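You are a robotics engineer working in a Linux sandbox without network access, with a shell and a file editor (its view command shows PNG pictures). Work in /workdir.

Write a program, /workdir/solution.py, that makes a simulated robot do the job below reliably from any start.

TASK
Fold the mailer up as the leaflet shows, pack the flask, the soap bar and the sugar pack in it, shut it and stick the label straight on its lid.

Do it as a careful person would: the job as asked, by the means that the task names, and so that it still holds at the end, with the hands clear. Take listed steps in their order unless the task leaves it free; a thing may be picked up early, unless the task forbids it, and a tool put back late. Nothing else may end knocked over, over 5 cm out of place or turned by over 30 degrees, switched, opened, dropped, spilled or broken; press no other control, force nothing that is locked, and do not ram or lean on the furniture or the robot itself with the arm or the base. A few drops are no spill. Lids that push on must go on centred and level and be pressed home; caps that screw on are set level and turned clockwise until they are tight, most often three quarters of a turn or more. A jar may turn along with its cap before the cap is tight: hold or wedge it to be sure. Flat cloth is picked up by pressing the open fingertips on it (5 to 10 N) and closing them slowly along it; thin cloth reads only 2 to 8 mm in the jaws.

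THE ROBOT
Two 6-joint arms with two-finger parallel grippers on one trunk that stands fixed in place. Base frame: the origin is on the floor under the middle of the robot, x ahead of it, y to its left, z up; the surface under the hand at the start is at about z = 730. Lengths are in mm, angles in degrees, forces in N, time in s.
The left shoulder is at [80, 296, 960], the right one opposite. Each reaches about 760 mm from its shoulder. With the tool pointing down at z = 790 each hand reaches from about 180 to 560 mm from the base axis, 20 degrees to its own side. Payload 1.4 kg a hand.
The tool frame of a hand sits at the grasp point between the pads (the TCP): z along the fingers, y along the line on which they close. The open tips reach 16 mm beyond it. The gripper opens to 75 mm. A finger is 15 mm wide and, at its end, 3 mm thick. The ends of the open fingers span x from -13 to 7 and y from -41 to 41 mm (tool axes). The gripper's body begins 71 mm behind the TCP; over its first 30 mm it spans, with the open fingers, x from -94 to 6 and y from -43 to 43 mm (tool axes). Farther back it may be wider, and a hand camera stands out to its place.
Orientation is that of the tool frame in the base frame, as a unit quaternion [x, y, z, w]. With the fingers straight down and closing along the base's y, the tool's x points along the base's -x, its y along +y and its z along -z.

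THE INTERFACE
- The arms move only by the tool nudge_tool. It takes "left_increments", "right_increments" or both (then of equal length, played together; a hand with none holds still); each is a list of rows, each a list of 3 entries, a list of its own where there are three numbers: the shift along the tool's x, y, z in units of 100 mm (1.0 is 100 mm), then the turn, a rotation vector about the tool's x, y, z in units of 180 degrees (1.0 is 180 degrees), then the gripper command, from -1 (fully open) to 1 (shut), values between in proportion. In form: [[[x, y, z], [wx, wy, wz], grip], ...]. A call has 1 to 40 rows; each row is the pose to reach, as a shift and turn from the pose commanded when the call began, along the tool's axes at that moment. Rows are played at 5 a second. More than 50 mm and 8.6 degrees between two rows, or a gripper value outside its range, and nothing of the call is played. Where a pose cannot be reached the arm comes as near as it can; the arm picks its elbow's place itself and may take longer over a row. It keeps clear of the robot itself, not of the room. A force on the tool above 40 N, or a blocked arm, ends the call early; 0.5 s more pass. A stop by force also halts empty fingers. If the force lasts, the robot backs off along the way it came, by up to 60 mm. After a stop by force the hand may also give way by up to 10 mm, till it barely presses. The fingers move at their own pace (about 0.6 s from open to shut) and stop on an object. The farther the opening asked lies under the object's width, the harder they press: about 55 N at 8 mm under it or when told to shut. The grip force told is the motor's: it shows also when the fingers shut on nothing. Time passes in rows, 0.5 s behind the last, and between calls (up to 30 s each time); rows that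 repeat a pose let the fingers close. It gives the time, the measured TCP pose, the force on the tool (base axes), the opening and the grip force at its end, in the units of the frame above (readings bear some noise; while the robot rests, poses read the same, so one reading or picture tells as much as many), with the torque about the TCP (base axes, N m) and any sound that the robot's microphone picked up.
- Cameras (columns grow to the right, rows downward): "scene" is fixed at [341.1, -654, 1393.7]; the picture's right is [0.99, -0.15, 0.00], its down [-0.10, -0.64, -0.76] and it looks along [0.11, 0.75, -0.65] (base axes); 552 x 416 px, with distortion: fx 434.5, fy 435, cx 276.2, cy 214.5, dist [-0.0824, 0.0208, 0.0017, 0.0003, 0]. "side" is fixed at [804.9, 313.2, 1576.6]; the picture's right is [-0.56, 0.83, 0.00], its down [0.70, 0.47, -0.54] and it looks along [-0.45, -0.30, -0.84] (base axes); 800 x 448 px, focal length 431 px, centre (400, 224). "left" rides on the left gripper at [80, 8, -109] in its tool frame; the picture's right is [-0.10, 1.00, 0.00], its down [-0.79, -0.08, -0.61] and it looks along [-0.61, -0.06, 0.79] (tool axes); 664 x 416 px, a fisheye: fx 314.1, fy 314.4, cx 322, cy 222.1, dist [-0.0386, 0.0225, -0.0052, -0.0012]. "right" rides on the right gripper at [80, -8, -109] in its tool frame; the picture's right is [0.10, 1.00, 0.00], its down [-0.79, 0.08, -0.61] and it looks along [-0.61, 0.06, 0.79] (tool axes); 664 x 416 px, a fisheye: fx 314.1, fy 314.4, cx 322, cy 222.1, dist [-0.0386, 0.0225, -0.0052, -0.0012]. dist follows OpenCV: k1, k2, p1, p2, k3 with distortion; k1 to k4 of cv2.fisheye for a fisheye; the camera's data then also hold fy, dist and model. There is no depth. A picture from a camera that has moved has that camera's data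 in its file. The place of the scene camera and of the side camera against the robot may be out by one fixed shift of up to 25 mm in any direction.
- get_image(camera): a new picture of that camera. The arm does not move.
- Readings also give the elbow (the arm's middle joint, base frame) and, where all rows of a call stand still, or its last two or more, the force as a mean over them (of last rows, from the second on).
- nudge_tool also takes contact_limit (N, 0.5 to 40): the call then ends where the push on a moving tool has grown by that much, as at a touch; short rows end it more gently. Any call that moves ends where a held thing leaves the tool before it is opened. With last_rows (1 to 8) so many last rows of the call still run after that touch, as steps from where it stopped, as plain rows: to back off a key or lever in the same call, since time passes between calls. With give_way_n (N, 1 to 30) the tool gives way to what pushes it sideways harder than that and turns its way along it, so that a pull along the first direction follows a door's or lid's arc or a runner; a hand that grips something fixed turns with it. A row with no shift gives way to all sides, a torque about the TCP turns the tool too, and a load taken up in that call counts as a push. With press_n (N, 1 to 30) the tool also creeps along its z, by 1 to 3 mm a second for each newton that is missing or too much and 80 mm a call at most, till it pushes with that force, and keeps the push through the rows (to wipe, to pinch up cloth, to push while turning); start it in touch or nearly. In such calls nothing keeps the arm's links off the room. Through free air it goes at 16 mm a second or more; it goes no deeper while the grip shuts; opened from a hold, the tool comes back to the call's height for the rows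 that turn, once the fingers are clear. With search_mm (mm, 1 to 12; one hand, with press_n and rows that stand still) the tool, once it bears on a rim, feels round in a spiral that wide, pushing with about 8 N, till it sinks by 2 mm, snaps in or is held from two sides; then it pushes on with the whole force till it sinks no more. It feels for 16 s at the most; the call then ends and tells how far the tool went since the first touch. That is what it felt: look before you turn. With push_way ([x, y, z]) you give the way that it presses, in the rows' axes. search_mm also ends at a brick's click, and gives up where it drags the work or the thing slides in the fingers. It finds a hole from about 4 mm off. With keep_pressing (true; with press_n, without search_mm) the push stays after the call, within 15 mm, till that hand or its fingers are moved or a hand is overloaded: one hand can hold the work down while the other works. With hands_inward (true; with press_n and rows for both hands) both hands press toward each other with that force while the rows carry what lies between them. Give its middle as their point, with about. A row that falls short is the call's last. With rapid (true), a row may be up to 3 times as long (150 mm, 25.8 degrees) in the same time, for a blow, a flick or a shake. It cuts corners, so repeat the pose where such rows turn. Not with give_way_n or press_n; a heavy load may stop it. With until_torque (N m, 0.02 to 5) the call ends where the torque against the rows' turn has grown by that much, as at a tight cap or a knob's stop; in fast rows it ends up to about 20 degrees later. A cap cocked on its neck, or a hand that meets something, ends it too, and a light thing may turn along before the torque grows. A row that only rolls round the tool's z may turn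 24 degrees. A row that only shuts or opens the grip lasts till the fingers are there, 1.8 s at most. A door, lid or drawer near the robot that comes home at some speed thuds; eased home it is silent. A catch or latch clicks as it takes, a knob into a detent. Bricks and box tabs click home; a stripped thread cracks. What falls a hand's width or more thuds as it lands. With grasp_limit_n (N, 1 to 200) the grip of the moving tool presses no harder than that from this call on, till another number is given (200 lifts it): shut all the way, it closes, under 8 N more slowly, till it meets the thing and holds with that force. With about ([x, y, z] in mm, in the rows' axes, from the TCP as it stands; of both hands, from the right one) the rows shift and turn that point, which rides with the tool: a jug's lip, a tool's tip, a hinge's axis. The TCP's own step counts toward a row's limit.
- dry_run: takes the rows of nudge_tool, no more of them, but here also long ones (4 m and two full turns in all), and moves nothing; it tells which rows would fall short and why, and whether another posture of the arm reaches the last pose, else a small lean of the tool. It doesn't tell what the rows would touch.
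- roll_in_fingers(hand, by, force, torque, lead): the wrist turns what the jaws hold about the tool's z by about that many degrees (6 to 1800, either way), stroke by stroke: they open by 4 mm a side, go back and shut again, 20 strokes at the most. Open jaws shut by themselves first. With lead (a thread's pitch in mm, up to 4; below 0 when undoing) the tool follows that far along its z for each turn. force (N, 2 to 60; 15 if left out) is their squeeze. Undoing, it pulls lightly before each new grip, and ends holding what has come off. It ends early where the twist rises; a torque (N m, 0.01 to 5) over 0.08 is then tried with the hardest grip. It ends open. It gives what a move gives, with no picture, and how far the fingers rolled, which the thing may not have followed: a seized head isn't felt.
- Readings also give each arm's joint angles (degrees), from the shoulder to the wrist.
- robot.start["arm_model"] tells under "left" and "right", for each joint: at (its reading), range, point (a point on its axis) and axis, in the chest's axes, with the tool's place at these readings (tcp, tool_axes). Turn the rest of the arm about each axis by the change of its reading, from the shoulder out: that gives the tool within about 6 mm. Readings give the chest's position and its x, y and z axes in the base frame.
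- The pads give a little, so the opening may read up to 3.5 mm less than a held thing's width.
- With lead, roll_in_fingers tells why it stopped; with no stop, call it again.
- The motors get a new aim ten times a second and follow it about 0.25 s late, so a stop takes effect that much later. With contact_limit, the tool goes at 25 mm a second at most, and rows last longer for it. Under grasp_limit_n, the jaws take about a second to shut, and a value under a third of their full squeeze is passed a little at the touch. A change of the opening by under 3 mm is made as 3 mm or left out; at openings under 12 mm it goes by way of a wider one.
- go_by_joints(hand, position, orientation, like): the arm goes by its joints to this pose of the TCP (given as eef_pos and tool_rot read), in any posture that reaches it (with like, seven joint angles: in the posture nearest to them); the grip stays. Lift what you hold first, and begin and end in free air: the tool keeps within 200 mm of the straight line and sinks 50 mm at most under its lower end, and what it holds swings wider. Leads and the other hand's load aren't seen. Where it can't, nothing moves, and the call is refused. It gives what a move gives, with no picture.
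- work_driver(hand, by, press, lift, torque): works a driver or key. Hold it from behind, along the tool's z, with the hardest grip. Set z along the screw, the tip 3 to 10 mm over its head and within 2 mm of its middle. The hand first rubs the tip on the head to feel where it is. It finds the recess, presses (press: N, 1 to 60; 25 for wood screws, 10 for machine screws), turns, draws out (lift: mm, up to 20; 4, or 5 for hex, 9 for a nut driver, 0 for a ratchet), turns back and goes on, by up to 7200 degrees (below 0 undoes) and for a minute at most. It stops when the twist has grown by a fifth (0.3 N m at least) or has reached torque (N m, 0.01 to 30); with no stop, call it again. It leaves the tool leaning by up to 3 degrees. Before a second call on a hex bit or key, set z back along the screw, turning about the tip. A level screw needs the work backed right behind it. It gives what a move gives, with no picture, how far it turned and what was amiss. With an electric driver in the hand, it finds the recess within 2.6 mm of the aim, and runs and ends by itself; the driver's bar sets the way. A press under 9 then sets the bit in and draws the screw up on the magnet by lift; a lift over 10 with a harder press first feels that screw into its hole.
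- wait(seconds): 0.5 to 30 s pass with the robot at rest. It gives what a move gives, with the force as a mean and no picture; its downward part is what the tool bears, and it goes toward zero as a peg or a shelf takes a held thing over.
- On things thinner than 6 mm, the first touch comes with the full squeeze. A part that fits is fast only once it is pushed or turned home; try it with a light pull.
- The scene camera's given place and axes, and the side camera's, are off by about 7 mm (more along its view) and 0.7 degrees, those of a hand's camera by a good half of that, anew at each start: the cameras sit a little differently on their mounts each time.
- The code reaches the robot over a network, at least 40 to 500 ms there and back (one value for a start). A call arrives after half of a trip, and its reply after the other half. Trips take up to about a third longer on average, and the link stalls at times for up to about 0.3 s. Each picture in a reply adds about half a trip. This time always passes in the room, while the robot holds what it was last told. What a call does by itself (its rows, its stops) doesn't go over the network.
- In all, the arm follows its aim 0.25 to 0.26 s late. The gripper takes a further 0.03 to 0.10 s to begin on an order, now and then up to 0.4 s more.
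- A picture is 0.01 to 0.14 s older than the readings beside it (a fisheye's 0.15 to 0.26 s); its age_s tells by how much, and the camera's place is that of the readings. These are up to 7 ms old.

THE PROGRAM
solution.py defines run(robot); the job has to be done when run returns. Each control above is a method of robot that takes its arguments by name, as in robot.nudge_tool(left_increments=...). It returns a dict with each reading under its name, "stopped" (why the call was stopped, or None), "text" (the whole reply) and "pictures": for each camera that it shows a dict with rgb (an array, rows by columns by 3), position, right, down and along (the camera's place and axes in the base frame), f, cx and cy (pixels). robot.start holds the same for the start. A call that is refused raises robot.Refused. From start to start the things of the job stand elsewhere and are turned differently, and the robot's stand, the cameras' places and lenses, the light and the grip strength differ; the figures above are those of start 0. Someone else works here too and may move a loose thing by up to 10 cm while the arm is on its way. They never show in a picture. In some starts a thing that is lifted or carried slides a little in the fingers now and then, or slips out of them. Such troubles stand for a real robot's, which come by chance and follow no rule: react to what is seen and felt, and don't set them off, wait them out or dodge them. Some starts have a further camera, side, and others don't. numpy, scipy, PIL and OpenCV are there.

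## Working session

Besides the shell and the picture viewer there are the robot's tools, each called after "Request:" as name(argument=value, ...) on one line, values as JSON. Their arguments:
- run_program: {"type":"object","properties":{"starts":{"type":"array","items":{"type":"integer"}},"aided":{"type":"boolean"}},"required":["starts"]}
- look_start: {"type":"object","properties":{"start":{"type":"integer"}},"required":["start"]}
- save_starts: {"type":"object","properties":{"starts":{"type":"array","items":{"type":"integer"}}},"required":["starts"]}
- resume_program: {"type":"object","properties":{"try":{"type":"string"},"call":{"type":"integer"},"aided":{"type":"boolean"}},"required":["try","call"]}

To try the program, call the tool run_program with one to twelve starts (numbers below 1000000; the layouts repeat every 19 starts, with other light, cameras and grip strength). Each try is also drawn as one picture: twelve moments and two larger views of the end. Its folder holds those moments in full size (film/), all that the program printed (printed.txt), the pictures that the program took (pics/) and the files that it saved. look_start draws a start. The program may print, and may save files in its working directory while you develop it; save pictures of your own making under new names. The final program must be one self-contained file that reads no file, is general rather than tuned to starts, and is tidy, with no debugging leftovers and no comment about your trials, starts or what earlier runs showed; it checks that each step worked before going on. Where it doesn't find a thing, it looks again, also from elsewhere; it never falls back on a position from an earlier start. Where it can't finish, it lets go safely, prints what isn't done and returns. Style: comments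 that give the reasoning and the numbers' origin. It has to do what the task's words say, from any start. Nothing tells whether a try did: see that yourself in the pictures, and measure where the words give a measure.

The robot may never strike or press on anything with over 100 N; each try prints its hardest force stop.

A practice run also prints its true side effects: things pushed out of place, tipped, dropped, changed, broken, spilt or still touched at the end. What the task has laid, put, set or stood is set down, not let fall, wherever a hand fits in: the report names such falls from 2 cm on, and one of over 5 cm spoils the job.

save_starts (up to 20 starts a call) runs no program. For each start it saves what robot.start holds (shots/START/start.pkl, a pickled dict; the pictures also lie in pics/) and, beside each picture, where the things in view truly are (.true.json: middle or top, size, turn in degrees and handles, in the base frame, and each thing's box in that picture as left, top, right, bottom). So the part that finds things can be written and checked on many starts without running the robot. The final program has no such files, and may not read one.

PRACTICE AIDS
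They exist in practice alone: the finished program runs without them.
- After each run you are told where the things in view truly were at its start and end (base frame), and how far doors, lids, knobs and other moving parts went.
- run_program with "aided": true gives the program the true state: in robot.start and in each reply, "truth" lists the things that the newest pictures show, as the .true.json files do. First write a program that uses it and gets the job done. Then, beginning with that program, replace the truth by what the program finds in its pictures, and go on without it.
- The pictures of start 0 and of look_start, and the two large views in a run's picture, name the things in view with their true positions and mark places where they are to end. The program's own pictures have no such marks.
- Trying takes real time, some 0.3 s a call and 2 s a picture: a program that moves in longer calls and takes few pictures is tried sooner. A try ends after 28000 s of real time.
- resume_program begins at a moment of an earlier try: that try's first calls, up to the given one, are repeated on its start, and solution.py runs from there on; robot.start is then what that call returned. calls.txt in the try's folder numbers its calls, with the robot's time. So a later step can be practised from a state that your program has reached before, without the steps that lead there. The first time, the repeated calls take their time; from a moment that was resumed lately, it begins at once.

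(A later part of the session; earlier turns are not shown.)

```bash
cd /workdir; sed -n 268,358p src/fold.py; python3 /tmp/bt.py 96 | cut -c1-200
```

```text
            try:
                self.go(side, *[place(pitch, *row) for row in np.linspace(last, stop, 6)[1:]], speed=8, hold=8,
                        push=-8 * UP if stop[1] < 10 else None)
            except Stopped:                 # the pads are pressed on the table here, which the robot may take for a collision
                self.anchor(side)
            last, missed = stop, max(missed, gap(self.arms[side].true_pose(), place(pitch, *stop))[0])
            if stop[2] > 90:
                self.dwell()
        self.let_go(side, min(opening, 44), 80)
        return missed < 25

    def raise_side(self, side):
        """Swing a side up once, so that a finger can get under it."""
        self.swing_side(side, 36, lambda *rest: (210, *rest), (210, 95, 0, 5), (210, 45, 0, 10))
        self.look(side, moved=4, changed=side_angles(side, (37, 0, 38)), spread=3, otherwise=side_angles(side, (0, 0, 65)))

    def break_top(self, side):
        """Break the crease of the narrow top strip, which else stays straight while the soft one beside it takes the bend,
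        and the tabs miss their slots. The pads cover the inner wall, the strip and 6 mm more; the table backs the outer wall."""
        broken = self.swing_side(side, 56, lambda outer, top, inner: (168, outer, top + 0.55 * inner, 0),
                                 (170, 3, 66, 0), (170, 4, 114, 0), (171, 62, 50, 0), (171, 35, 60, 0))
        self.look(side, moved=4, changed=side_angles(side, (25, 64, 19) if broken else (53, 7, 16)), spread=3)

    def raise_back(self, holder, site):
        """Swing the back wall up by its standing ears. A wrist turns through only half of the way, and the lid's
        weight would tip the blank if it were let go, so the hands take turns. The holder stays.
        The blank moves on to its site as the rising lid makes room."""
        for hand, start, end in ((other(holder), 0, 52), (holder, 46, 89)):
            s, name = SIDES[hand], hand + ' back ear'

            def place(slant, ear, angle):
                return self.pinch_pose(name, (s * 138, 86), 90 + s * (90 + slant), s, {name: ear, 'back': angle})

            def rating(slant, ear):
                first, last = place(slant, ear, start), site @ inv(self.tracker.M) @ place(slant, ear, end)
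                return self.rate(hand, [(first @ pose([0, 0, -65]), 30), (first, 30), (last, 3)],
                                 self.posture(other(hand)), [self.card(), self.card(), self.card({'back': end}, site)])

            grip = self.choose([(start + more, ear) for ear in (90, 86) for more in (0, -5, 5, -10)], rating, f'the {name}', -1)
            self.pinch(hand, lambda: place(*grip, self.tracker.angles['back']), 36, aside=s * 45 * cos(self.tracker.angles[name]))
            if hand == holder:
                self.let_go(other(hand), 25, 45, 25)
            M, now = self.tracker.M, self.tracker.angles['back']
            self.go(hand, *[between(M, site, t ** 2) @ inv(M) @ place(*grip, now + t * (end - now)) for t in np.linspace(0, 1, 7)[1:]],
                    speed=8, push=-2 * UP)
            self.tracker.put(site)
            self.look('scene', moved=10, changed={'back': end - 1, name: grip[1]}, spread=1.5)

    def side_pose(self, side, Y, Z, pitch):
        """The jaws astride the box's side, with their tips at this place."""
        return self.at([SIDES[side] * 100, Y, Z], upright(-90, pitch))

    def hold_back_ear(self, side):
        """Take over the back wall by this ear. The fingertips stand on the floor and keep the box from sliding."""
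        def rating(pitch):
            T = self.side_pose(side, 16, 6, pitch)
            return self.rate(side, [(T @ pose([0, 0, -90]), 36), (T, 36)], self.posture(other(side)), [self.card()] * 2)

        pitch, = self.choose([(35,), (30,), (25,)], rating, f'the {side} back ear', -1)
        self.pinch(side, lambda: self.side_pose(side, 16, 6, pitch), 36, back=90, aside=-6 * SIDES[side], push=-10 * UP)
        self.let_go(other(side), 30, 40, 40)

    def hold_side(self, side):
        """Hold the box down by a side that is rolled."""
        def rating(*option):
            T = self.side_pose(side, *option)
            return self.rate(side, [(T @ pose([0, 0, -65]), 36), (T, 36, TIP)], cards=[self.card()] * 2)

        option = self.choose([(5, 25, 30), (-5, 25, 20), (10, 30, 35)], rating, f'the rolled {side} side')
        self.park(other(side))
        self.pinch(side, lambda: self.side_pose(side, *option), 36)

    def draw_down(self, side, Y):
        """Take an ear's end higher up and push it down to the floor, which draws its wall upright."""
        (pitch,), _ = self.best([(35,), (30,), (25,), (20,), (15,)], lambda pitch: self.rate(
            side, [(self.side_pose(side, Y, 19, pitch), 26, TIP)], self.posture(other(side)), [self.card()]))
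        self.go(side, self.arms[side].true_pose())
        self.go(side, self.here(side), self.side_pose(side, Y, 26, pitch), opening=[26, 26], speed=8)
        self.go(side, self.here(side), opening=[0], speed=10, grasp_limit_n=25, hold=4)
        self.go(side, self.side_pose(side, Y, 19, pitch), push=-16 * UP, hold=6)

    # ------------------------------------------------------------ rolling a side

    # The two fingertips' way, as distance from the box's middle and height. The leading one stays on the middle of the
    # inner wall, leads it over the ears and folds it down; the other gets under the outer wall and pushes it upright.
    # They rise a little at the end, which keeps the tabs from jamming on the floor short of their slots.
    ROLL = (((183, 59), (215, 13)), ((128, 60), (160, 14)), ((118.5, 67.5), (146, 28)), ((108, 77), (134, 40)), ((87, 85), (117, 46)),
            ((71, 82), (101, 44)), ((61, 64), (102, 34)), ((66, 37), (106, 28)), ((85, 30), (106, 29)), ((99.9, 35), (100, 35)))

    def roll_path(self, side, pitch, Y):
        s, keys = SIDES[side], []
96:21  426 l |149,35 w56 37/-2/39 |147,39 w3 f34 41/16/2 |167,2 w2 0/64/6 |164,3 w3 0/95/25 |139,55 w2 51/58/6 |159,34 w2 26/65/5
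96:21  466 r |152,33 w56 34/-2/41 |149,37 w3 f53 37/19/0 |167,2 w2 0/64/4 |165,3 w3 0/98/21 |144,51 w2 46/63/6 |159,34 w2 26/65/5
96:22  482 l |149,36 w56 36/-2/40 |149,39 w4 f18 40/12/7 |168,1 w2 0/64/5 |165,3 w3 0/99/20 |142,54 w2 50/59/5 |159,35 w2 28/63/5
96:22  522 r |151,35 w56 36/-2/39 |152,35 w3 f52 36/22/0 |168,1 w2 0/64/4 |164,2 w3 0/98/22 |139,54 w2 52/57/5 |158,35 w2 29/63/5
96:24  386 l |150,35 w56 36/-2/41 |148,40 w3 f60 42/15/1 |165,3 w5 3/84/-18 |165,3 w2 0/108/8 |141,54 w2 51/60/4 |159,36 w2 29/65/3
96:24  426 r |151,34 w56 35/-2/40 |153,34 w6 f10 35/2/25 |166,1 w7 2/54/18 |166,3 w3 0/96/23 |142,54 w2 51/55/8 |160,36 w2 29/60/7
96:27  500 l |152,33 w56 36/-2/40 |149,38 w3 f51 41/14/1 |168,1 w2 0/65/3 |165,3 w3 0/95/24 |143,53 w2 50/59/6 |160,34 w2 28/64/5
96:27  551 r |153,34 w56 36/-2/39 |153,33 w3 f51 32/25/1 |166,1 w3 0/73/-3 |163,3 w2 0/114/2 |143,53 w2 47/64/3 |160,33 w2 25/68/3
96:28  402 l |151,33 w56 37/-2/38 |148,38 w4 f31 40/14/3 |165,2 w6 2/70/0 |166,4 w2 0/107/12 |140,55 w2 53/56/5 |160,36 w2 29/63/4
96:28  455 r |151,35 w56 35/-2/40 |152,34 w6 f12 36/3/23 |165,2 w8 2/61/13 |166,4 w2 0/87/2
96:34  443 l |150,34 w56 36/-2/41 |147,38 w3 f59 41/17/1 |167,0 w2 0/66/3 |165,3 w3 0/96/24 |139,54 w2 53/57/4 |157,36 w2 30/62/4
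96:34  483 r |149,37 w56 38/-2/39 |149,38 w3 f24 40/17/4 |168,1 w2 0/64/5 |166,3 w3 0/100/18 |142,54 w2 51/59/4 |160,36 w2 29/64/4
96:45  386 l |150,35 w56 36/-2/38 |144,41 w3 f56 45/12/2 |164,1 w5 1/85/-14 |164,3 w2 0/108/10 |141,54 w2 51/60/3 |157,36 w2 28/65/3
96:45  426 r |152,31 w56 36/-2/38 |152,35 w3 f56 36/20/0 |166,-0 w4 1/76/-8 |164,3 w2 0/111/6 |140,54 w2 52/58/4 |159,35 w2 29/64/4
96:49  501 l |150,33 w56 36/-2/39 |146,41 w3 f50 46/9/1 |168,0 w2 0/63/5 |166,3 w3 0/99/20 |141,55 w2 51/58/5 |160,36 w2 29/63/5
96:49  552 r |151,32 w56 36/-2/39 |149,38 w3 f51 41/15/1 |168,1 w2 0/64/4 |165,3 w3 0/97/22 |142,53 w2 50/59/5 |159,35 w2 28/63/5
96:51  433 l |151,34 w57 36/-2/39 |150,36 w3 f58 38/19/1 |168,1 w2 0/66/3 |165,3 w3 0/96/24 |142,53 w2 51/58/6 |158,36 w2 30/62/5
96:51  484 r |151,34 w57 36/-2/39 |150,37 w3 f58 38/19/0 |167,1 w2 0/65/4 |164,3 w3 0/99/20 |139,55 w2 52/57/5 |157,35 w2 29/63/4
96:56  420 l |150,35 w56 37/-2/39 |148,39 w3 f51 41/15/1 |167,1 w2 0/64/4 |164,3 w3 0/98/21 |139,55 w2 52/57/5 |158,35 w2 28/64/5
96:56  524 r |154,30 w56 32/-2/42 |153,32 w3 f51 31/24/1 |165,1 w4 0/74/-4 |162,4 w2 0/114/2 |143,52 w2 48/63/4 |159,33 w2 25/68/4
96:63  361 l |152,33 w56 36/-2/39 |150,36 w3 f51 38/19/2 |168,-2 w2 0/66/4 |166,1 w3 0/95/25 |139,53 w2 52/56/6 |159,31 w2 26/66/5
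96:63  412 r |150,34 w56 37/-2/38 |150,36 w3 f51 38/20/2 |167,-0 w2 0/66/3 |165,1 w3 0/95/25 |140,53 w2 51/57/5 |158,34 w2 30/62/5
96:74  344 l |150,33 w56 36/-2/38 |144,42 w2 f58 46/8/1 |164,4 w6 4/82/-15 |169,8 w2 2/74/2
96:74  386 r |151,32 w56 35/-2/40 |149,38 w3 f56 40/18/0 |166,1 w2 0/70/-2 |163,4 w2 0/104/14 |142,54 w2 49/60/5 |160,34 w2 26/66/5
```

```bash
cd /workdir; for d in runs/086_start* runs/088_start* runs/096_start*; do echo -n "$(basename $d): "; grep -E "^\[[0-9]+\] (left wing|right wing|Trouble with fold)" $d/log.txt | cut -c1-60 | sed 's/Trouble with folding/TROUBLE/' | tr '\n' '|'; echo; done | cut -c1-260
```

```text
086_start15: [794] right wing 170 190 1 1|[828] left wing 180 -18 1 0.7|
086_start2: [762] right wing 170 190 1 1|[796] left wing 180 -18 1 0.8|
086_start20: 
086_start23: 
086_start26: [703] right wing 175 200 1 0.5|[736] left wing 175 -20 -1 0.6|
086_start3: 
086_start31: [655] right wing 175 200 1 0.6|[677] left wing 175 -20 -1 0.6|
086_start35: [691] right wing 175 200 1 0.6|[713] left wing 180 -18 1 0.8|
086_start37: 
086_start5: [716] right wing 175 200 1 0.5|[738] left wing 175 -20 -1 0.5|
086_start8: [783] right wing 175 200 1 0.6|[805] left wing 175 -20 -1 0.6|
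086_start9: [849] right wing 175 200 1 0.6|[885] left wing 180 -18 1 0.8|
088_start19: [636] right wing 175 200 1 0.2|[658] left wing 175 -20 -1 0.7|
088_start20: [598] right wing 180 198 -1 0.7|[621] left wing 170 -10 -1 0.6|
088_start23: [650] right wing 175 200 1 0.6|[688] left wing 175 -20 -1 0.0|[688] TROUBLE the left wing: the left hand cann|[719] left wing 175 -20 -1 0.4|
088_start3: [637] right wing 175 200 1 0.6|[659] left wing 175 -20 -1 0.6|
088_start30: [881] right wing 170 190 1 0.6|[915] left wing 180 -18 1 0.5|
088_start32: [695] right wing 175 200 1 0.6|[728] left wing 180 -18 1 0.7|
088_start37: 
088_start44: [632] right wing 180 198 -1 0.6|[655] left wing 175 -20 -1 0.6|
088_start48: [651] right wing 175 200 1 0.3|[685] left wing 180 -18 1 0.5|
088_start52: [629] right wing 175 200 1 0.6|[651] left wing 180 -18 1 0.7|
088_start55: [670] right wing 175 200 1 0.4|[703] left wing 180 -18 1 0.7|
088_start8: [727] right wing 175 200 1 0.7|[760] left wing 180 -18 1 0.5|
096_start21: [763] right wing 170 190 1 0.8|[785] left wing 180 -18 1 0.8|
096_start22: [770] right wing 175 200 1 0.5|[808] left wing 175 -20 -1 0.3|
096_start24: [648] right wing 175 200 1 0.6|[670] left wing 175 -20 -1 0.6|
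096_start27: [817] right wing 175 200 1 0.6|[839] left wing 175 -20 -1 0.6|
096_start28: [721] right wing 170 190 1 0.6|[756] left wing 180 -18 1 0.6|
096_start34: [691] right wing 170 190 1 0.8|[725] left wing 180 -18 1 0.6|
096_start45: [638] right wing 175 200 1 0.6|[663] left wing 175 -20 -1 0.5|
096_start49: [836] right wing 175 200 1 0.6|[863] left wing 180 -18 1 0.9|[881] TROUBLE the left wing: the left wing pane|[901] left wing 175 -20 -1 0.8|
096_start51: [714] right wing 175 200 1 0.6|[747] left wing 180 -18 1 0.7|
096_start56: [789] right wing 175 200 1 0.3|[823] left wing 180 -18 1 0.7|[838] TROUBLE the left wing: the left wing pane|[856] left wing 180 -18 1 0.5|
096_start63: [730] right wing 175 200 1 0.6|[752] left wing 175 -20 -1 0.6|
096_start74: [619] right wing 175 200 1 0.4|[653] left wing 180 -18 1 0.7|
```

```bash
cd /workdir; export OMP_NUM_THREADS=1; for a in "96:49 863 880" "96:56 823 838" "96:51 747 762"; do echo $a; python3 /tmp/cc.py $a M "left wing,lid" | grep -v get_image | cut -c1-170; done
```

```text
96:49 863 880
863 r nu 6 tip [ 41 -58  41] told [ 59 -74  16] w3 g51 F [0 0 6] q [ 42  32 113  14  62 -50]  [0, 0]
864 l nu 30 tip [-165  108  138] told [-168  113  137] w44 g0 F [-6 -4  2] q [-18  58  83  70  23  58]  [0, 0]
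866 l nu 8 tip [-132  105  125] told [-128  109  140] w44 g0 F [ 7  6 -4] q [-13  56  89  57  21  69]  [0, 0]
867 l nu 9 tip [-127   66  130] told [-123   65  138] w44 g0 F [ 5  6 -4] q [-13  49 103  50  21  69]  [12, 0]
868 l nu 6 tip [-114   55  130] told [-104   50  137] w44 g0 F [ 6  9 -4] q [-11  46 110  40  19  75]  [29, 0]
869 l nu 6 tip [-98  57 129] told [-85  47 133] w44 g0 F [ 5  8 -3] q [ -9  44 114  27  18  85]  [43, 0]
870 l nu 6 tip [-83  69 125] told [-66  50 114] w44 g0 F [3 8 3] q [ -6  44 116  13  17  97]  [22, 0]
871 l nu 6 tip [-72  72 122] told [-51  47 103] w44 g0 F [ 3 11  2] q [ -4  44 120  -1  16 108]  [26, 0]
872 l nu 10 tip [-64  70 120] told [-55  60 106] w17 g0 F [-5  1  4] q [ -3  44 118   2  17 106]  [22, 5]
873 wait 
874 l nu 18 tip [-120   45  133] told [-120   41  128] w75 g0 F [-2 -4  2] q [-12  44 112  41  19  72]  [29, 5]
879 r nu 6 tip [ 41 -58  41] told [ 40 -43  42] w3 g51 F [-3 -2  2] q [ 42  32 113  17  61 -52]  [33, 5]
880 r nu 6 tip [ 38 -48  43] told [ 40 -43  42] w35 g0 F [1 0 2] q [ 42  32 113  14  61 -50]  [26, 5]
96:56 823 838
823 r nu 6 tip [ 43 -60  40] told [ 67 -69  20] w3 g51 F [ 0 -1  6] q [ 56  22 131  -4  73 -28]  [2, 1]
824 l nu 28 tip [-164  102  148] told [-166  105  147] w44 g0 F [-4 -3  3] q [-19  54  92  78  26  39]  [2, 1]
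826 l nu 8 tip [-131   99  135] told [-128  102  144] w44 g0 F [ 4  5 -4] q [-15  53  97  69  23  46]  [2, 1]
827 l nu 9 tip [-127   61  135] told [-126   53  135] w43 g0 F [ 6  3 -3] q [-16  48 108  64  24  44]  [14, 1]
828 l nu 6 tip [-112   46  131] told [-105   43  134] w43 g0 F [ 4  7 -3] q [-14  46 115  58  22  47]  [50, 1]
829 l nu 6 tip [-91  39 121] told [-86  41 130] w44 g0 F [ 3  7 -4] q [-10  45 119  49  21  54]  [94, 1]
830 l nu 6 tip [-71  46 115] told [-67  50 126] w44 g1 F [ 1  5 -4] q [ -6  44 122  37  18  64]  [123, -1]
831 l nu 6 tip [-53  44 108] told [-50  47 119] w44 g0 F [ 2  4 -5] q [ -3  43 126  26  17  73]  [133, -2]
832 l nu 10 tip [-55  55 111] told [-54  57 110] w16 g0 F [-4 -2  3] q [ -3  43 124  26  17  75]  [161, -2]
833 wait 
834 l nu 18 tip [-118   36  132] told [-119   33  128] w75 g0 F [-3 -4  3] q [-16  45 117  59  23  44]  [96, -2]
836 r nu 6 tip [ 44 -58  41] told [ 42 -58  40] w3 g51 F [-2 -2  2] q [ 56  22 131  -4  73 -28]  [96, -2]
837 r nu 6 tip [ 43 -58  41] told [ 42 -58  40] w35 g0 F [-2 -3  1] q [ 56  22 131  -4  73 -28]  [96, -2]
838 r nu 6 tip [ 77 -58  97] told [ 83 -62  98] w35 g0 F [ 2  5 -1] q [ 53   8 134   8  71 -31]  [96, -2]
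96:51 747 762
747 r nu 6 tip [ 57 -60  39] told [ 76 -78  18] w2 g58 F [-1 -1  7] q [ 41  25 127   7  65 -47]  [1, 0]
748 l nu 27 tip [-166  100  142] told [-162  103  141] w44 g0 F [-7 -2  3] q [-12  61  77  78  22  52]  [1, 0]
750 l nu 8 tip [-132  100  131] told [-130  102  145] w44 g0 F [ 8  5 -4] q [-8 58 83 64 19 63]  [1, 0]
751 l nu 9 tip [-127   61  132] told [-127   58  137] w44 g0 F [ 8  4 -3] q [-8 52 97 58 19 62]  [14, 0]
752 l nu 6 tip [-113   46  130] told [-106   44  136] w44 g0 F [ 6  7 -4] q [ -6  49 104  49  18  68]  [46, 0]
753 l nu 6 tip [-91  40 124] told [-86  41 133] w44 g0 F [ 3  6 -4] q [ -3  47 110  36  17  77]  [95, 0]
754 l nu 6 tip [-73  47 116] told [-68  47 120] w44 g1 F [ 2  4 -1] q [  0  47 112  23  17  88]  [122, -2]
755 l nu 6 tip [-55  47 111] told [-52  46 108] w44 g1 F [ 2  3 -1] q [  3  47 115  12  17  97]  [138, -2]
756 l nu 10 tip [-55  53 110] told [-55  55 105] w17 g0 F [-6 -2  4] q [  3  48 113  12  17  98]  [160, -2]
757 wait 
758 l nu 18 tip [-118   35  131] told [-120   34  124] w75 g0 F [-4 -4  3] q [ -7  48 107  49  18  65]  [96, -2]
760 r nu 6 tip [ 62 -58  40] told [ 61 -59  36] w2 g58 F [-3 -4  4] q [ 41  25 127   7  65 -46]  [96, -2]
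761 r nu 6 tip [ 62 -58  40] told [ 62 -60  35] w35 g0 F [-2 -2  1] q [ 41  25 127   7  65 -47]  [96, -2]
762 r nu 6 tip [ 97 -59  94] told [ 97 -57 102] w35 g0 F [ 1  2 -2] q [ 36  12 128  20  63 -52]  [96, -2]
```

```bash
cd /workdir; cat tools/ed.py; cat > /tmp/e1.py <<'E'
import sys; sys.path.insert(0,'/workdir/tools')
from ed import *
sub('shape',"""PLATFORM = 164, 900         # the robot keeps its arms ahead of or above these, for its own stand
GUARD = 35                  # and it keeps them this far apart
""","""STAND = 150, 886            # the front and the top of the robot's own stand
GUARDS = 14, 35, 16         # the robot keeps an arm this far from its stand and from the other arm, and a hand from its shoulder
""")
sub('shape',"""    return np.vstack([hand, rod(wrist, p[4] + unit(p[4] - wrist) * 8, 42), rod(p[4], p[3], 34),
                      rod(p[3], knuckle, 38), rod(knuckle, p[2], 42)])
""","""    return np.vstack([hand, rod(wrist, p[4] + unit(p[4] - wrist) * 8, 42), rod(p[4], p[3], 34),
                      rod(p[3], knuckle, 38), rod(knuckle, p[2], 42), rod(p[2], p[1], 42)])
""")
sub('shape',"""    links = np.vstack([links, rod(*arm.chain(arm.q)[1][1:3], 42)])
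""","")
sub('shape','"""The arm as balls (x, y, z, radius), fingers first, where its motors read it to be."""','"""The arm as balls (x, y, z, radius), from the fingers to the shoulder, where its motors read it to be."""')
sub('shape',"""    links = placed(arm, arm.q, 0)[1][2 * len(ROUGH_FINGER) + len(PALM) + len(arm.load):]
""","""    links = placed(arm, arm.q, 0)[1]
    links = links[links[:, 3] > 0]
""")
sub('shape',"""    \"\"\"The arm's balls where the motors read them, and where they truly are.\"\"\"
    read = balls(arm, q, opening)
    T = arm.true_pose(q, 0) if T is None else T
    return read, np.c_[apply(T @ inv(arm.read_pose(q)), read[:, :3]), read[:, 3]]
""","""    \"\"\"The arm's balls where the motors read them, and where they truly are.\"\"\"
    read = balls(arm, q, opening)
    T, true = arm.true_pose(q, 0) if T is None else T, read.copy()
    true[:-UPPER_ARM, :3] = apply(T @ inv(arm.read_pose(q)), read[:-UPPER_ARM, :3])
    return read, true
""")
sub('shape',"rod(p[2], p[1], 42)])","np.linspace([*p[2], 42], [*p[1], 42], UPPER_ARM)])")
sub('shape',"STAND = 150, 886 ","UPPER_ARM = 10              # balls\nSTAND = 150, 886 ")
sub('bot',"""        room = [np.maximum(read[:, 0] - PLATFORM[0], read[:, 2] - PLATFORM[1]) - read[:, 3], free[:, 2] - free[:, 3] - TABLE - 8]
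""","""        hand = read[:, 3] <= 30
        room = [(one[:, ::2] - STAND).max(1) - one[:, 3] - guard for one, guard in ((read, GUARDS[0]), (true[hand], 0))]
        room += [distance(read[hand], read[-UPPER_ARM:]) - GUARDS[2], free[:, 2] - free[:, 3] - TABLE - 8]
""")
sub('bot',"distance(read, beside[0]) - GUARD,","distance(read, beside[0]) - GUARDS[1],")
sub('bot',"from the robot's stand, the table, the things","from the robot itself, the table, the things")
sub('bot',"""        T = arm.read_pose(arm.goal)
        with""","""        arm.goal, T = arm.q, arm.read_pose(arm.q)
        with""")
sub('bot',"""            if float(short[2]) > 35 and not arm.push.any():
                arm.goal = arm.q
                raise Stopped(f'the {hand} hand would meet the robot itself')
            # The rest of this row, and its repeats, would fall short as well.
            done = np.searchsorted(at, np.ceil(at[done - 1])) + 1
""","""            # The rest of this row, and its repeats, would fall short as well.
            done = np.searchsorted(at, np.ceil(at[done - 1])) + 1
            if not (arm.push.any() or near(arm.read_pose(arm.told), arm.read_pose(table[done, :6]), 35, 20)):
                arm.goal = arm.q
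                raise Stopped(f'the {hand} hand would meet the robot itself')
""")
sub('pack',"""def near(A, B, length, angle):
    return bool(np.all(np.less(gap(A, B), (length, angle))))


""","")
sub('bot',"""def span(a, b):""","""def near(A, B, length, angle):
    return bool(np.all(np.less(gap(A, B), (length, angle))))


def span(a, b):""")
sub('fold',"""        for stop in stops:
            try:
                self.go(side, *[place(pitch, *row)""","""        for stop in stops:
            try:
                if stop[2] > 90 and self.arms[side].width > 4.5:
                    # A fingertip is wedged under the outer wall. It is set down beside it, or it would snap out and strike the table.
                    last = *stop[:2], 86, 0
                    self.go(side, self.here(side))
                    self.go(side, place(pitch, *last), opening=14, speed=4)
                    self.go(side, place(pitch, *last), push=-6 * UP)
                    self.go(side, place(pitch, *last), opening=[0], speed=4, push=-8 * UP, hold=4)
                self.go(side, *[place(pitch, *row)""")
sub('fold',"""            return self.rate(hand, [(place(*grip, *way[k][:2]), width) for k in (0, 1, -1)], self.posture(other(hand)),
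                             [self.card()] * 2 + [self.card({name: 140})])
""","""            worth = 1 if grip[2] == SIDES[hand] else 0.35       # flipped, the wrist is nearly locked and the camera is behind the lid
            return min(worth, self.rate(hand, [(place(*grip, *way[k][:2]), width) for k in (0, 1, -1)], self.posture(other(hand)),
                                        [self.card()] * 2 + [self.card({name: 140})]))
""")
sub('fold',"self.tracker.angles['lid'], self.tracker.angles['tuck'], 0, 54)","self.tracker.angles['lid'], min(self.tracker.angles['tuck'], 78), 0, 54)")
sub('pack',"28 / sin(lean)\n        steps = (-35, -20, wide), (-15, -20, wide),","min(31 / sin(lean), 75)\n        steps = (-35, -18, wide), (-16, -18, wide),")
sub('pack',"if score > 0.5:\n                return square_up","if score > 0.7:\n                return square_up")
sub('job',"""    def lacks(self, crease, least):
        return self.tracker.angles[crease] < least

    def require(self, crease, least):
        self.check(not self.lacks(crease, least), f'the {crease} panel stands at {self.tracker.angles[crease]:.0f} degrees, not {least} or more')
""","""    SET = {'front': 76, 'tuck': 55, 'left wing': 88, 'right wing': 88}      # at these angles a crease is done with, and stays

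    def lacks(self, crease, least=None):
        return self.tracker.angles[crease] < (least or self.SET.get(crease, np.inf))

    def require(self, crease, least=None):
        self.check(not self.lacks(crease, least), f'the {crease} panel stands at only {self.tracker.angles[crease]:.0f} degrees')
""")
import re
s=open('/workdir/src/job.py').read()
s=re.sub(r"(lacks|require)\(('front', 76|'tuck', 55|'left wing', 88|'right wing', 88)\)",lambda m:f"{m[1]}({m[2].split(',')[0]})",s)
open('/workdir/src/job.py','w').write(s)
sub('job',"if name != 'front' or angle < 76}","if self.lacks(name)}")
E
python3 /tmp/e1.py; grep -n "lacks\|require" src/job.py | cut -c1-140; grep -n "PLATFORM\|GUARD\b" src/*.py exp/*.py tools/*.py | cut -c1-120; cat tools/mocks.sh; cat exp/lab.py
```

```text
def sub(f,a,b,n=1):
    f=f if '/' in f else f'/workdir/src/{f}.py'
    s=open(f).read(); assert s.count(a)==n or (n==0 and a in s),(f,a,s.count(a)); open(f,'w').write(s.replace(a,b))
def put(f,start,end,new):
    """replace from `start` up to (not including) `end` (None: the file's end)"""
    f=f if '/' in f else f'/workdir/src/{f}.py'
    s=open(f).read(); assert s.count(start)==1,(start,s.count(start)); a=s.index(start); b=len(s) if end is None else s.index(end,a+1); open(f,'w').write(s[:a]+new+s[b:])
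34:    def lacks(self, crease, least=None):
37:    def require(self, crease, least=None):
38:        self.check(not self.lacks(crease, least), f'the {crease} panel stands at only {self.tracker.angles[crease]:.0f} degrees')
47:        if self.lacks(name, least):
63:        self.require('front')
69:            if self.lacks(side + ' front ear', 85):
71:        self.require(side + ' front ear', 80)
72:        if self.lacks(side + ' outer', 15):
74:        self.require(side + ' outer', 15)
76:            if self.lacks(side + ' top', 30):
78:        self.require(side + ' top', 30)
83:        if self.lacks('left outer', 75):
89:            self.require('back', 78)
113:        if self.lacks('tuck') or self.lacks('right wing'):
115:            if self.lacks('tuck', 35):
117:            if self.lacks('tuck'):
119:            if self.lacks('right wing'):
122:        self.require('tuck')
123:        self.require('right wing')
126:        if self.lacks('left wing'):
132:        self.require('left wing')
135:        if self.lacks('lid', 30):
139:        elif self.lacks('lid', 85):
142:        self.require('lid', 85)
204:        sunk = {'back': 38, **side_angles('left', SPRUNG)} if self.clicks < 2 and not self.lacks('back', 45) else None
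206:            doubtful = {name: angle for name, angle in self.tracker.loose.items() if self.lacks(name)}
#!/bin/bash
# mocks.sh starts... : the planning-only mock on many layouts, two at a time
export OMP_NUM_THREADS=1 OPENBLAS_NUM_THREADS=1; mkdir -p /tmp/mock; cp /workdir/solution.py /tmp/mock/sol.py; export SOL=/tmp/mock/sol.py
printf '%s\n' "$@" | xargs -P 2 -I{} sh -c 'python3 /workdir/tools/mock.py {} > /tmp/mock/{}.txt 2>&1'
RESCUE = False
CAP = 900
def experiment(d):
    Packer.LABEL_SPOT = np.array([12, 90, 3.0])
    k = int(d.start['left_eef_pos'][0] * 10) % 3
    wrong = (0, 6, 0, -6)[int(d.start['left_eef_pos'][1] * 10) % 4]
    Packer.LABEL_GRIPS = [g for g in Packer.LABEL_GRIPS if g[1] <= (50, 50, 23)[k]]
    path = Packer.peeling_path
    def bad(self, grip):
        L = self.things['label'].T
        return [(L @ pose([0, -15, 0], rot('z', wrong)) @ pose([0, 15, 0]) @ inv(L) @ T, o) for T, o in path(self, grip)]
    Packer.peeling_path = bad
    b = whole(d, 1)
    d.say('wrong', wrong)
    for st in STAGES[-2:-1]:
        try: b.perform(st[1])
        except Failure as e: d.say('FAIL', e); break
        finally:
            t, m = d.truth['label'], d.truth['mailer']
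            d.say('LABEL', (rot('z', -m['yaw']) @ np.subtract(t['centre'], m['centre'])).round(), round(wrap(t['yaw'] - m['yaw'])), t['tilt'])
    b.withdraw()
```

```bash
cd /workdir; python3 tools/build.py all && (nohup tools/mocks.sh 6 11 9 18 17 15 13 7 0 1 2 3 4 5 8 10 12 14 16 >/dev/null 2>&1 &) ; sleep 2; cat > exp/lab.py <<'E'
RESCUE = False
CAP = 900
def experiment(d):
    Packer.LABEL_SPOT = np.array([12, 90, 3.0])
    k = int(d.start['left_eef_pos'][0] * 10) % 3
    Packer.LABEL_GRIPS = [g for g in Packer.LABEL_GRIPS if g[1] <= (50, 50, 23)[k]]
    b = whole(d, 1)
    for st in STAGES[-2:-1]:
        try: b.perform(st[1])
        except Failure as e: d.say('FAIL', e); break
        finally:
            t, m = d.truth['label'], d.truth['mailer']
            d.say('LABEL', (rot('z', -m['yaw']) @ np.subtract(t['centre'], m['centre'])).round(), round(wrap(t['yaw'] - m['yaw'])), t['tilt'])
    b.withdraw()
E
cat exp/common.py | head -80; python3 tools/build.py lab; sleep 100; N=4 tools/mocksum.sh 6 11
```

```text
TRUE = {'mailer front wall': 'front', 'mailer back wall': 'back', 'mailer lid': 'lid', 'mailer tuck flap': 'tuck'}
for _s in HANDS: TRUE.update({f'mailer {_s} {a}': f'{_s} {c}' for a, c in (('inner wall', 'inner'), ('outer wall', 'outer'), ('wall top', 'top'), ('front ear', 'front ear'), ('back ear', 'back ear'), ('lid wing', 'wing'))})
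MOCK = globals().get('MOCK', False)
def now(d): return {TRUE[k]: v['now'] for k, v in d.truth.items() if k in TRUE}
def where(b, h, point=TIP): return apply(inv(b.tracker.M) @ b.arms[h].true_pose(), point).round(1)
def tips(b, h): w = b.arms[h].width / 2; return f"{where(b, h, [0, -w, 16])}{where(b, h, [0, w, 16])} f{b.arms[h].squeeze}"
def aided_look(b, *names, moved=0, changed=None, spread=8, otherwise=None):
    d = b.robot; tr = b.tracker; ps = [b.picture(name) for name in names]
    tr.loosen(moved, changed or {}, spread)
    for k in range(len(names)): d.log[-1 - k][3].update(P=tr.P.astype(np.float64), x0=tr.x.copy(), changed=changed, moved=moved, spread=spread, otherwise=otherwise, true=now(d), fresh=list(d.fresh), names=names)
    if not MOCK and d.helped:
        for k, v in now(d).items(): tr.expect(tr.block['mailer'][6 + CREASES.index(k)], v, 0.3)
    n = [tr.update(ps, changed or (), otherwise)]
    wrong = ' '.join(f"{short(k)}{tr.angles[k]:.0f}/{v:.0f}" for k, v in now(d).items() if abs(tr.angles[k] - v) > 5)
    m = d.truth.get('mailer'); off = np.r_[tr.M[:2, 3] - m['centre'][:2], wrap(yaw(tr.M) - m['yaw'])] if m else np.zeros(3)
    jump = np.abs(off - getattr(d, 'off', 0)).max() > 3 if 'off' in d.__dict__ else True
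    if not MOCK and (changed or d.verbose or not all(n) or jump or wrong != d.__dict__.get('wrong')):
        d.say('look', ''.join(x[0] for x in names), *n, f'off{off.round()}' if jump else '', *[f'{short(k)}~{v:.0f}' for k, v in list((changed or {}).items())[:4]], f'WRONG {wrong}' if wrong and wrong != d.__dict__.get('wrong') else '', d.angles())
    if not MOCK and d.rescue:
        seen = {t['name'] for l in d.log[-len(names):] for t in l[2].get('truth') or []} | set(d.fresh)
        for k in seen & set(TRUE):
            v = d.truth[k]['now']
            if abs(tr.angles[TRUE[k]] - v) > 14: d.say('RESCUE', short(TRUE[k])); tr.expect(tr.block['mailer'][6 + CREASES.index(TRUE[k])], v, 2)
    d.wrong = wrong
    if jump: d.off = off
    return sum(n)
def short(k): return ''.join(w[0] for w in k.split()) if ' ' in k else k[:2]
def aid(helped=False):
    Dev.helped = helped; Dev.rescue = globals().get('RESCUE', False)
    find0 = find
    def found(picture, looks, T, reach, ground=WOOD):
        s, T = find0(picture, looks, T, reach, ground); d = Dev.it
        n = [k for k, v in LOOKS.items() if v[-1] == looks[-1]][0]; t = d.truth.get(n)
        if t and not MOCK: d.say('find', n[:4], f'{s:.2f}', np.r_[T[:2, 3] - t['centre'][:2] - d.off[:2], wrap(yaw(T) - t['yaw'])].round())
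        return s, T
    globals()['find'] = found
    Bot.glance = aided_look
    choose, go = Folder.choose, Bot.go
    def chosen(b, options, rating, what, *a):
        o = choose(b, options, rating, what, *a); s = f"{what[4:]} {' '.join(str(x) if np.isscalar(x) else str(np.round(x[:2, -1] if np.ndim(x) == 2 else x, 1)) for x in o)}"
        if what != 'a view' and s != b.robot.__dict__.get('chosen'): b.robot.say(s, round(rating(*o), 1))
        b.robot.chosen = s; return o
    site0 = Job.best_site
    def sited(b, *a):
        S = site0(b, *a); r = Rehearsal(b, np.inf); getattr(r, a[0])(S, *a[1:]); b.robot.say('site', *S[:2, 3].round().astype(int), round(yaw(S)), f'c{r.want:.1f}'); return S
    Job.best_site = sited
    def went(b, h, *a, **k):
        go(b, h, *a, **k); d = b.robot
        if d.verbose: d.say(h[0], tips(b, h), d.angles())
    Folder.choose, Bot.go = chosen, went
def whole(d, last=99, first=None):
    """the job from its start or from a saved state on"""
    aid(); b = d.bot = d.restore() if STATE else Job(d)
    globals()['print'] = d.say
    for k in range(getattr(b, 'stage', 0) if first is None else first, min(len(STAGES), last + 1)):
        t = time.process_time(); b.stage = k
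        if not b.attempt(*STAGES[k]): d.say('GIVEN UP', k); break
        b.stage = k + 1; open(f'mark_{k}.pkl', 'wb').write(d.state())
        d.say('DONE', k, STAGES[k][1], f'{time.process_time() - t:.0f}s', *([f"{n[:4]}{np.r_[x.T[:2, 3] - (d.truth[n]['centre'][:2] + d.off[:2] if n in d.truth and n in LOOKS else 0), yaw(x.T) - (d.truth[n]['yaw'] if n in d.truth and n in LOOKS else 0)].round()}" for n, x in b.things.items()] if k == 1 and not MOCK else []))
    else:
        if last > 50: b.withdraw()
    return b
== 6 mock ok, calls 773, 75 s slides 0
[347] site 374 -78 -90 c1.2
== 11 mock ok, calls 833, 93 s slides 0
[382] site 370 -4 -85 c1.2
```

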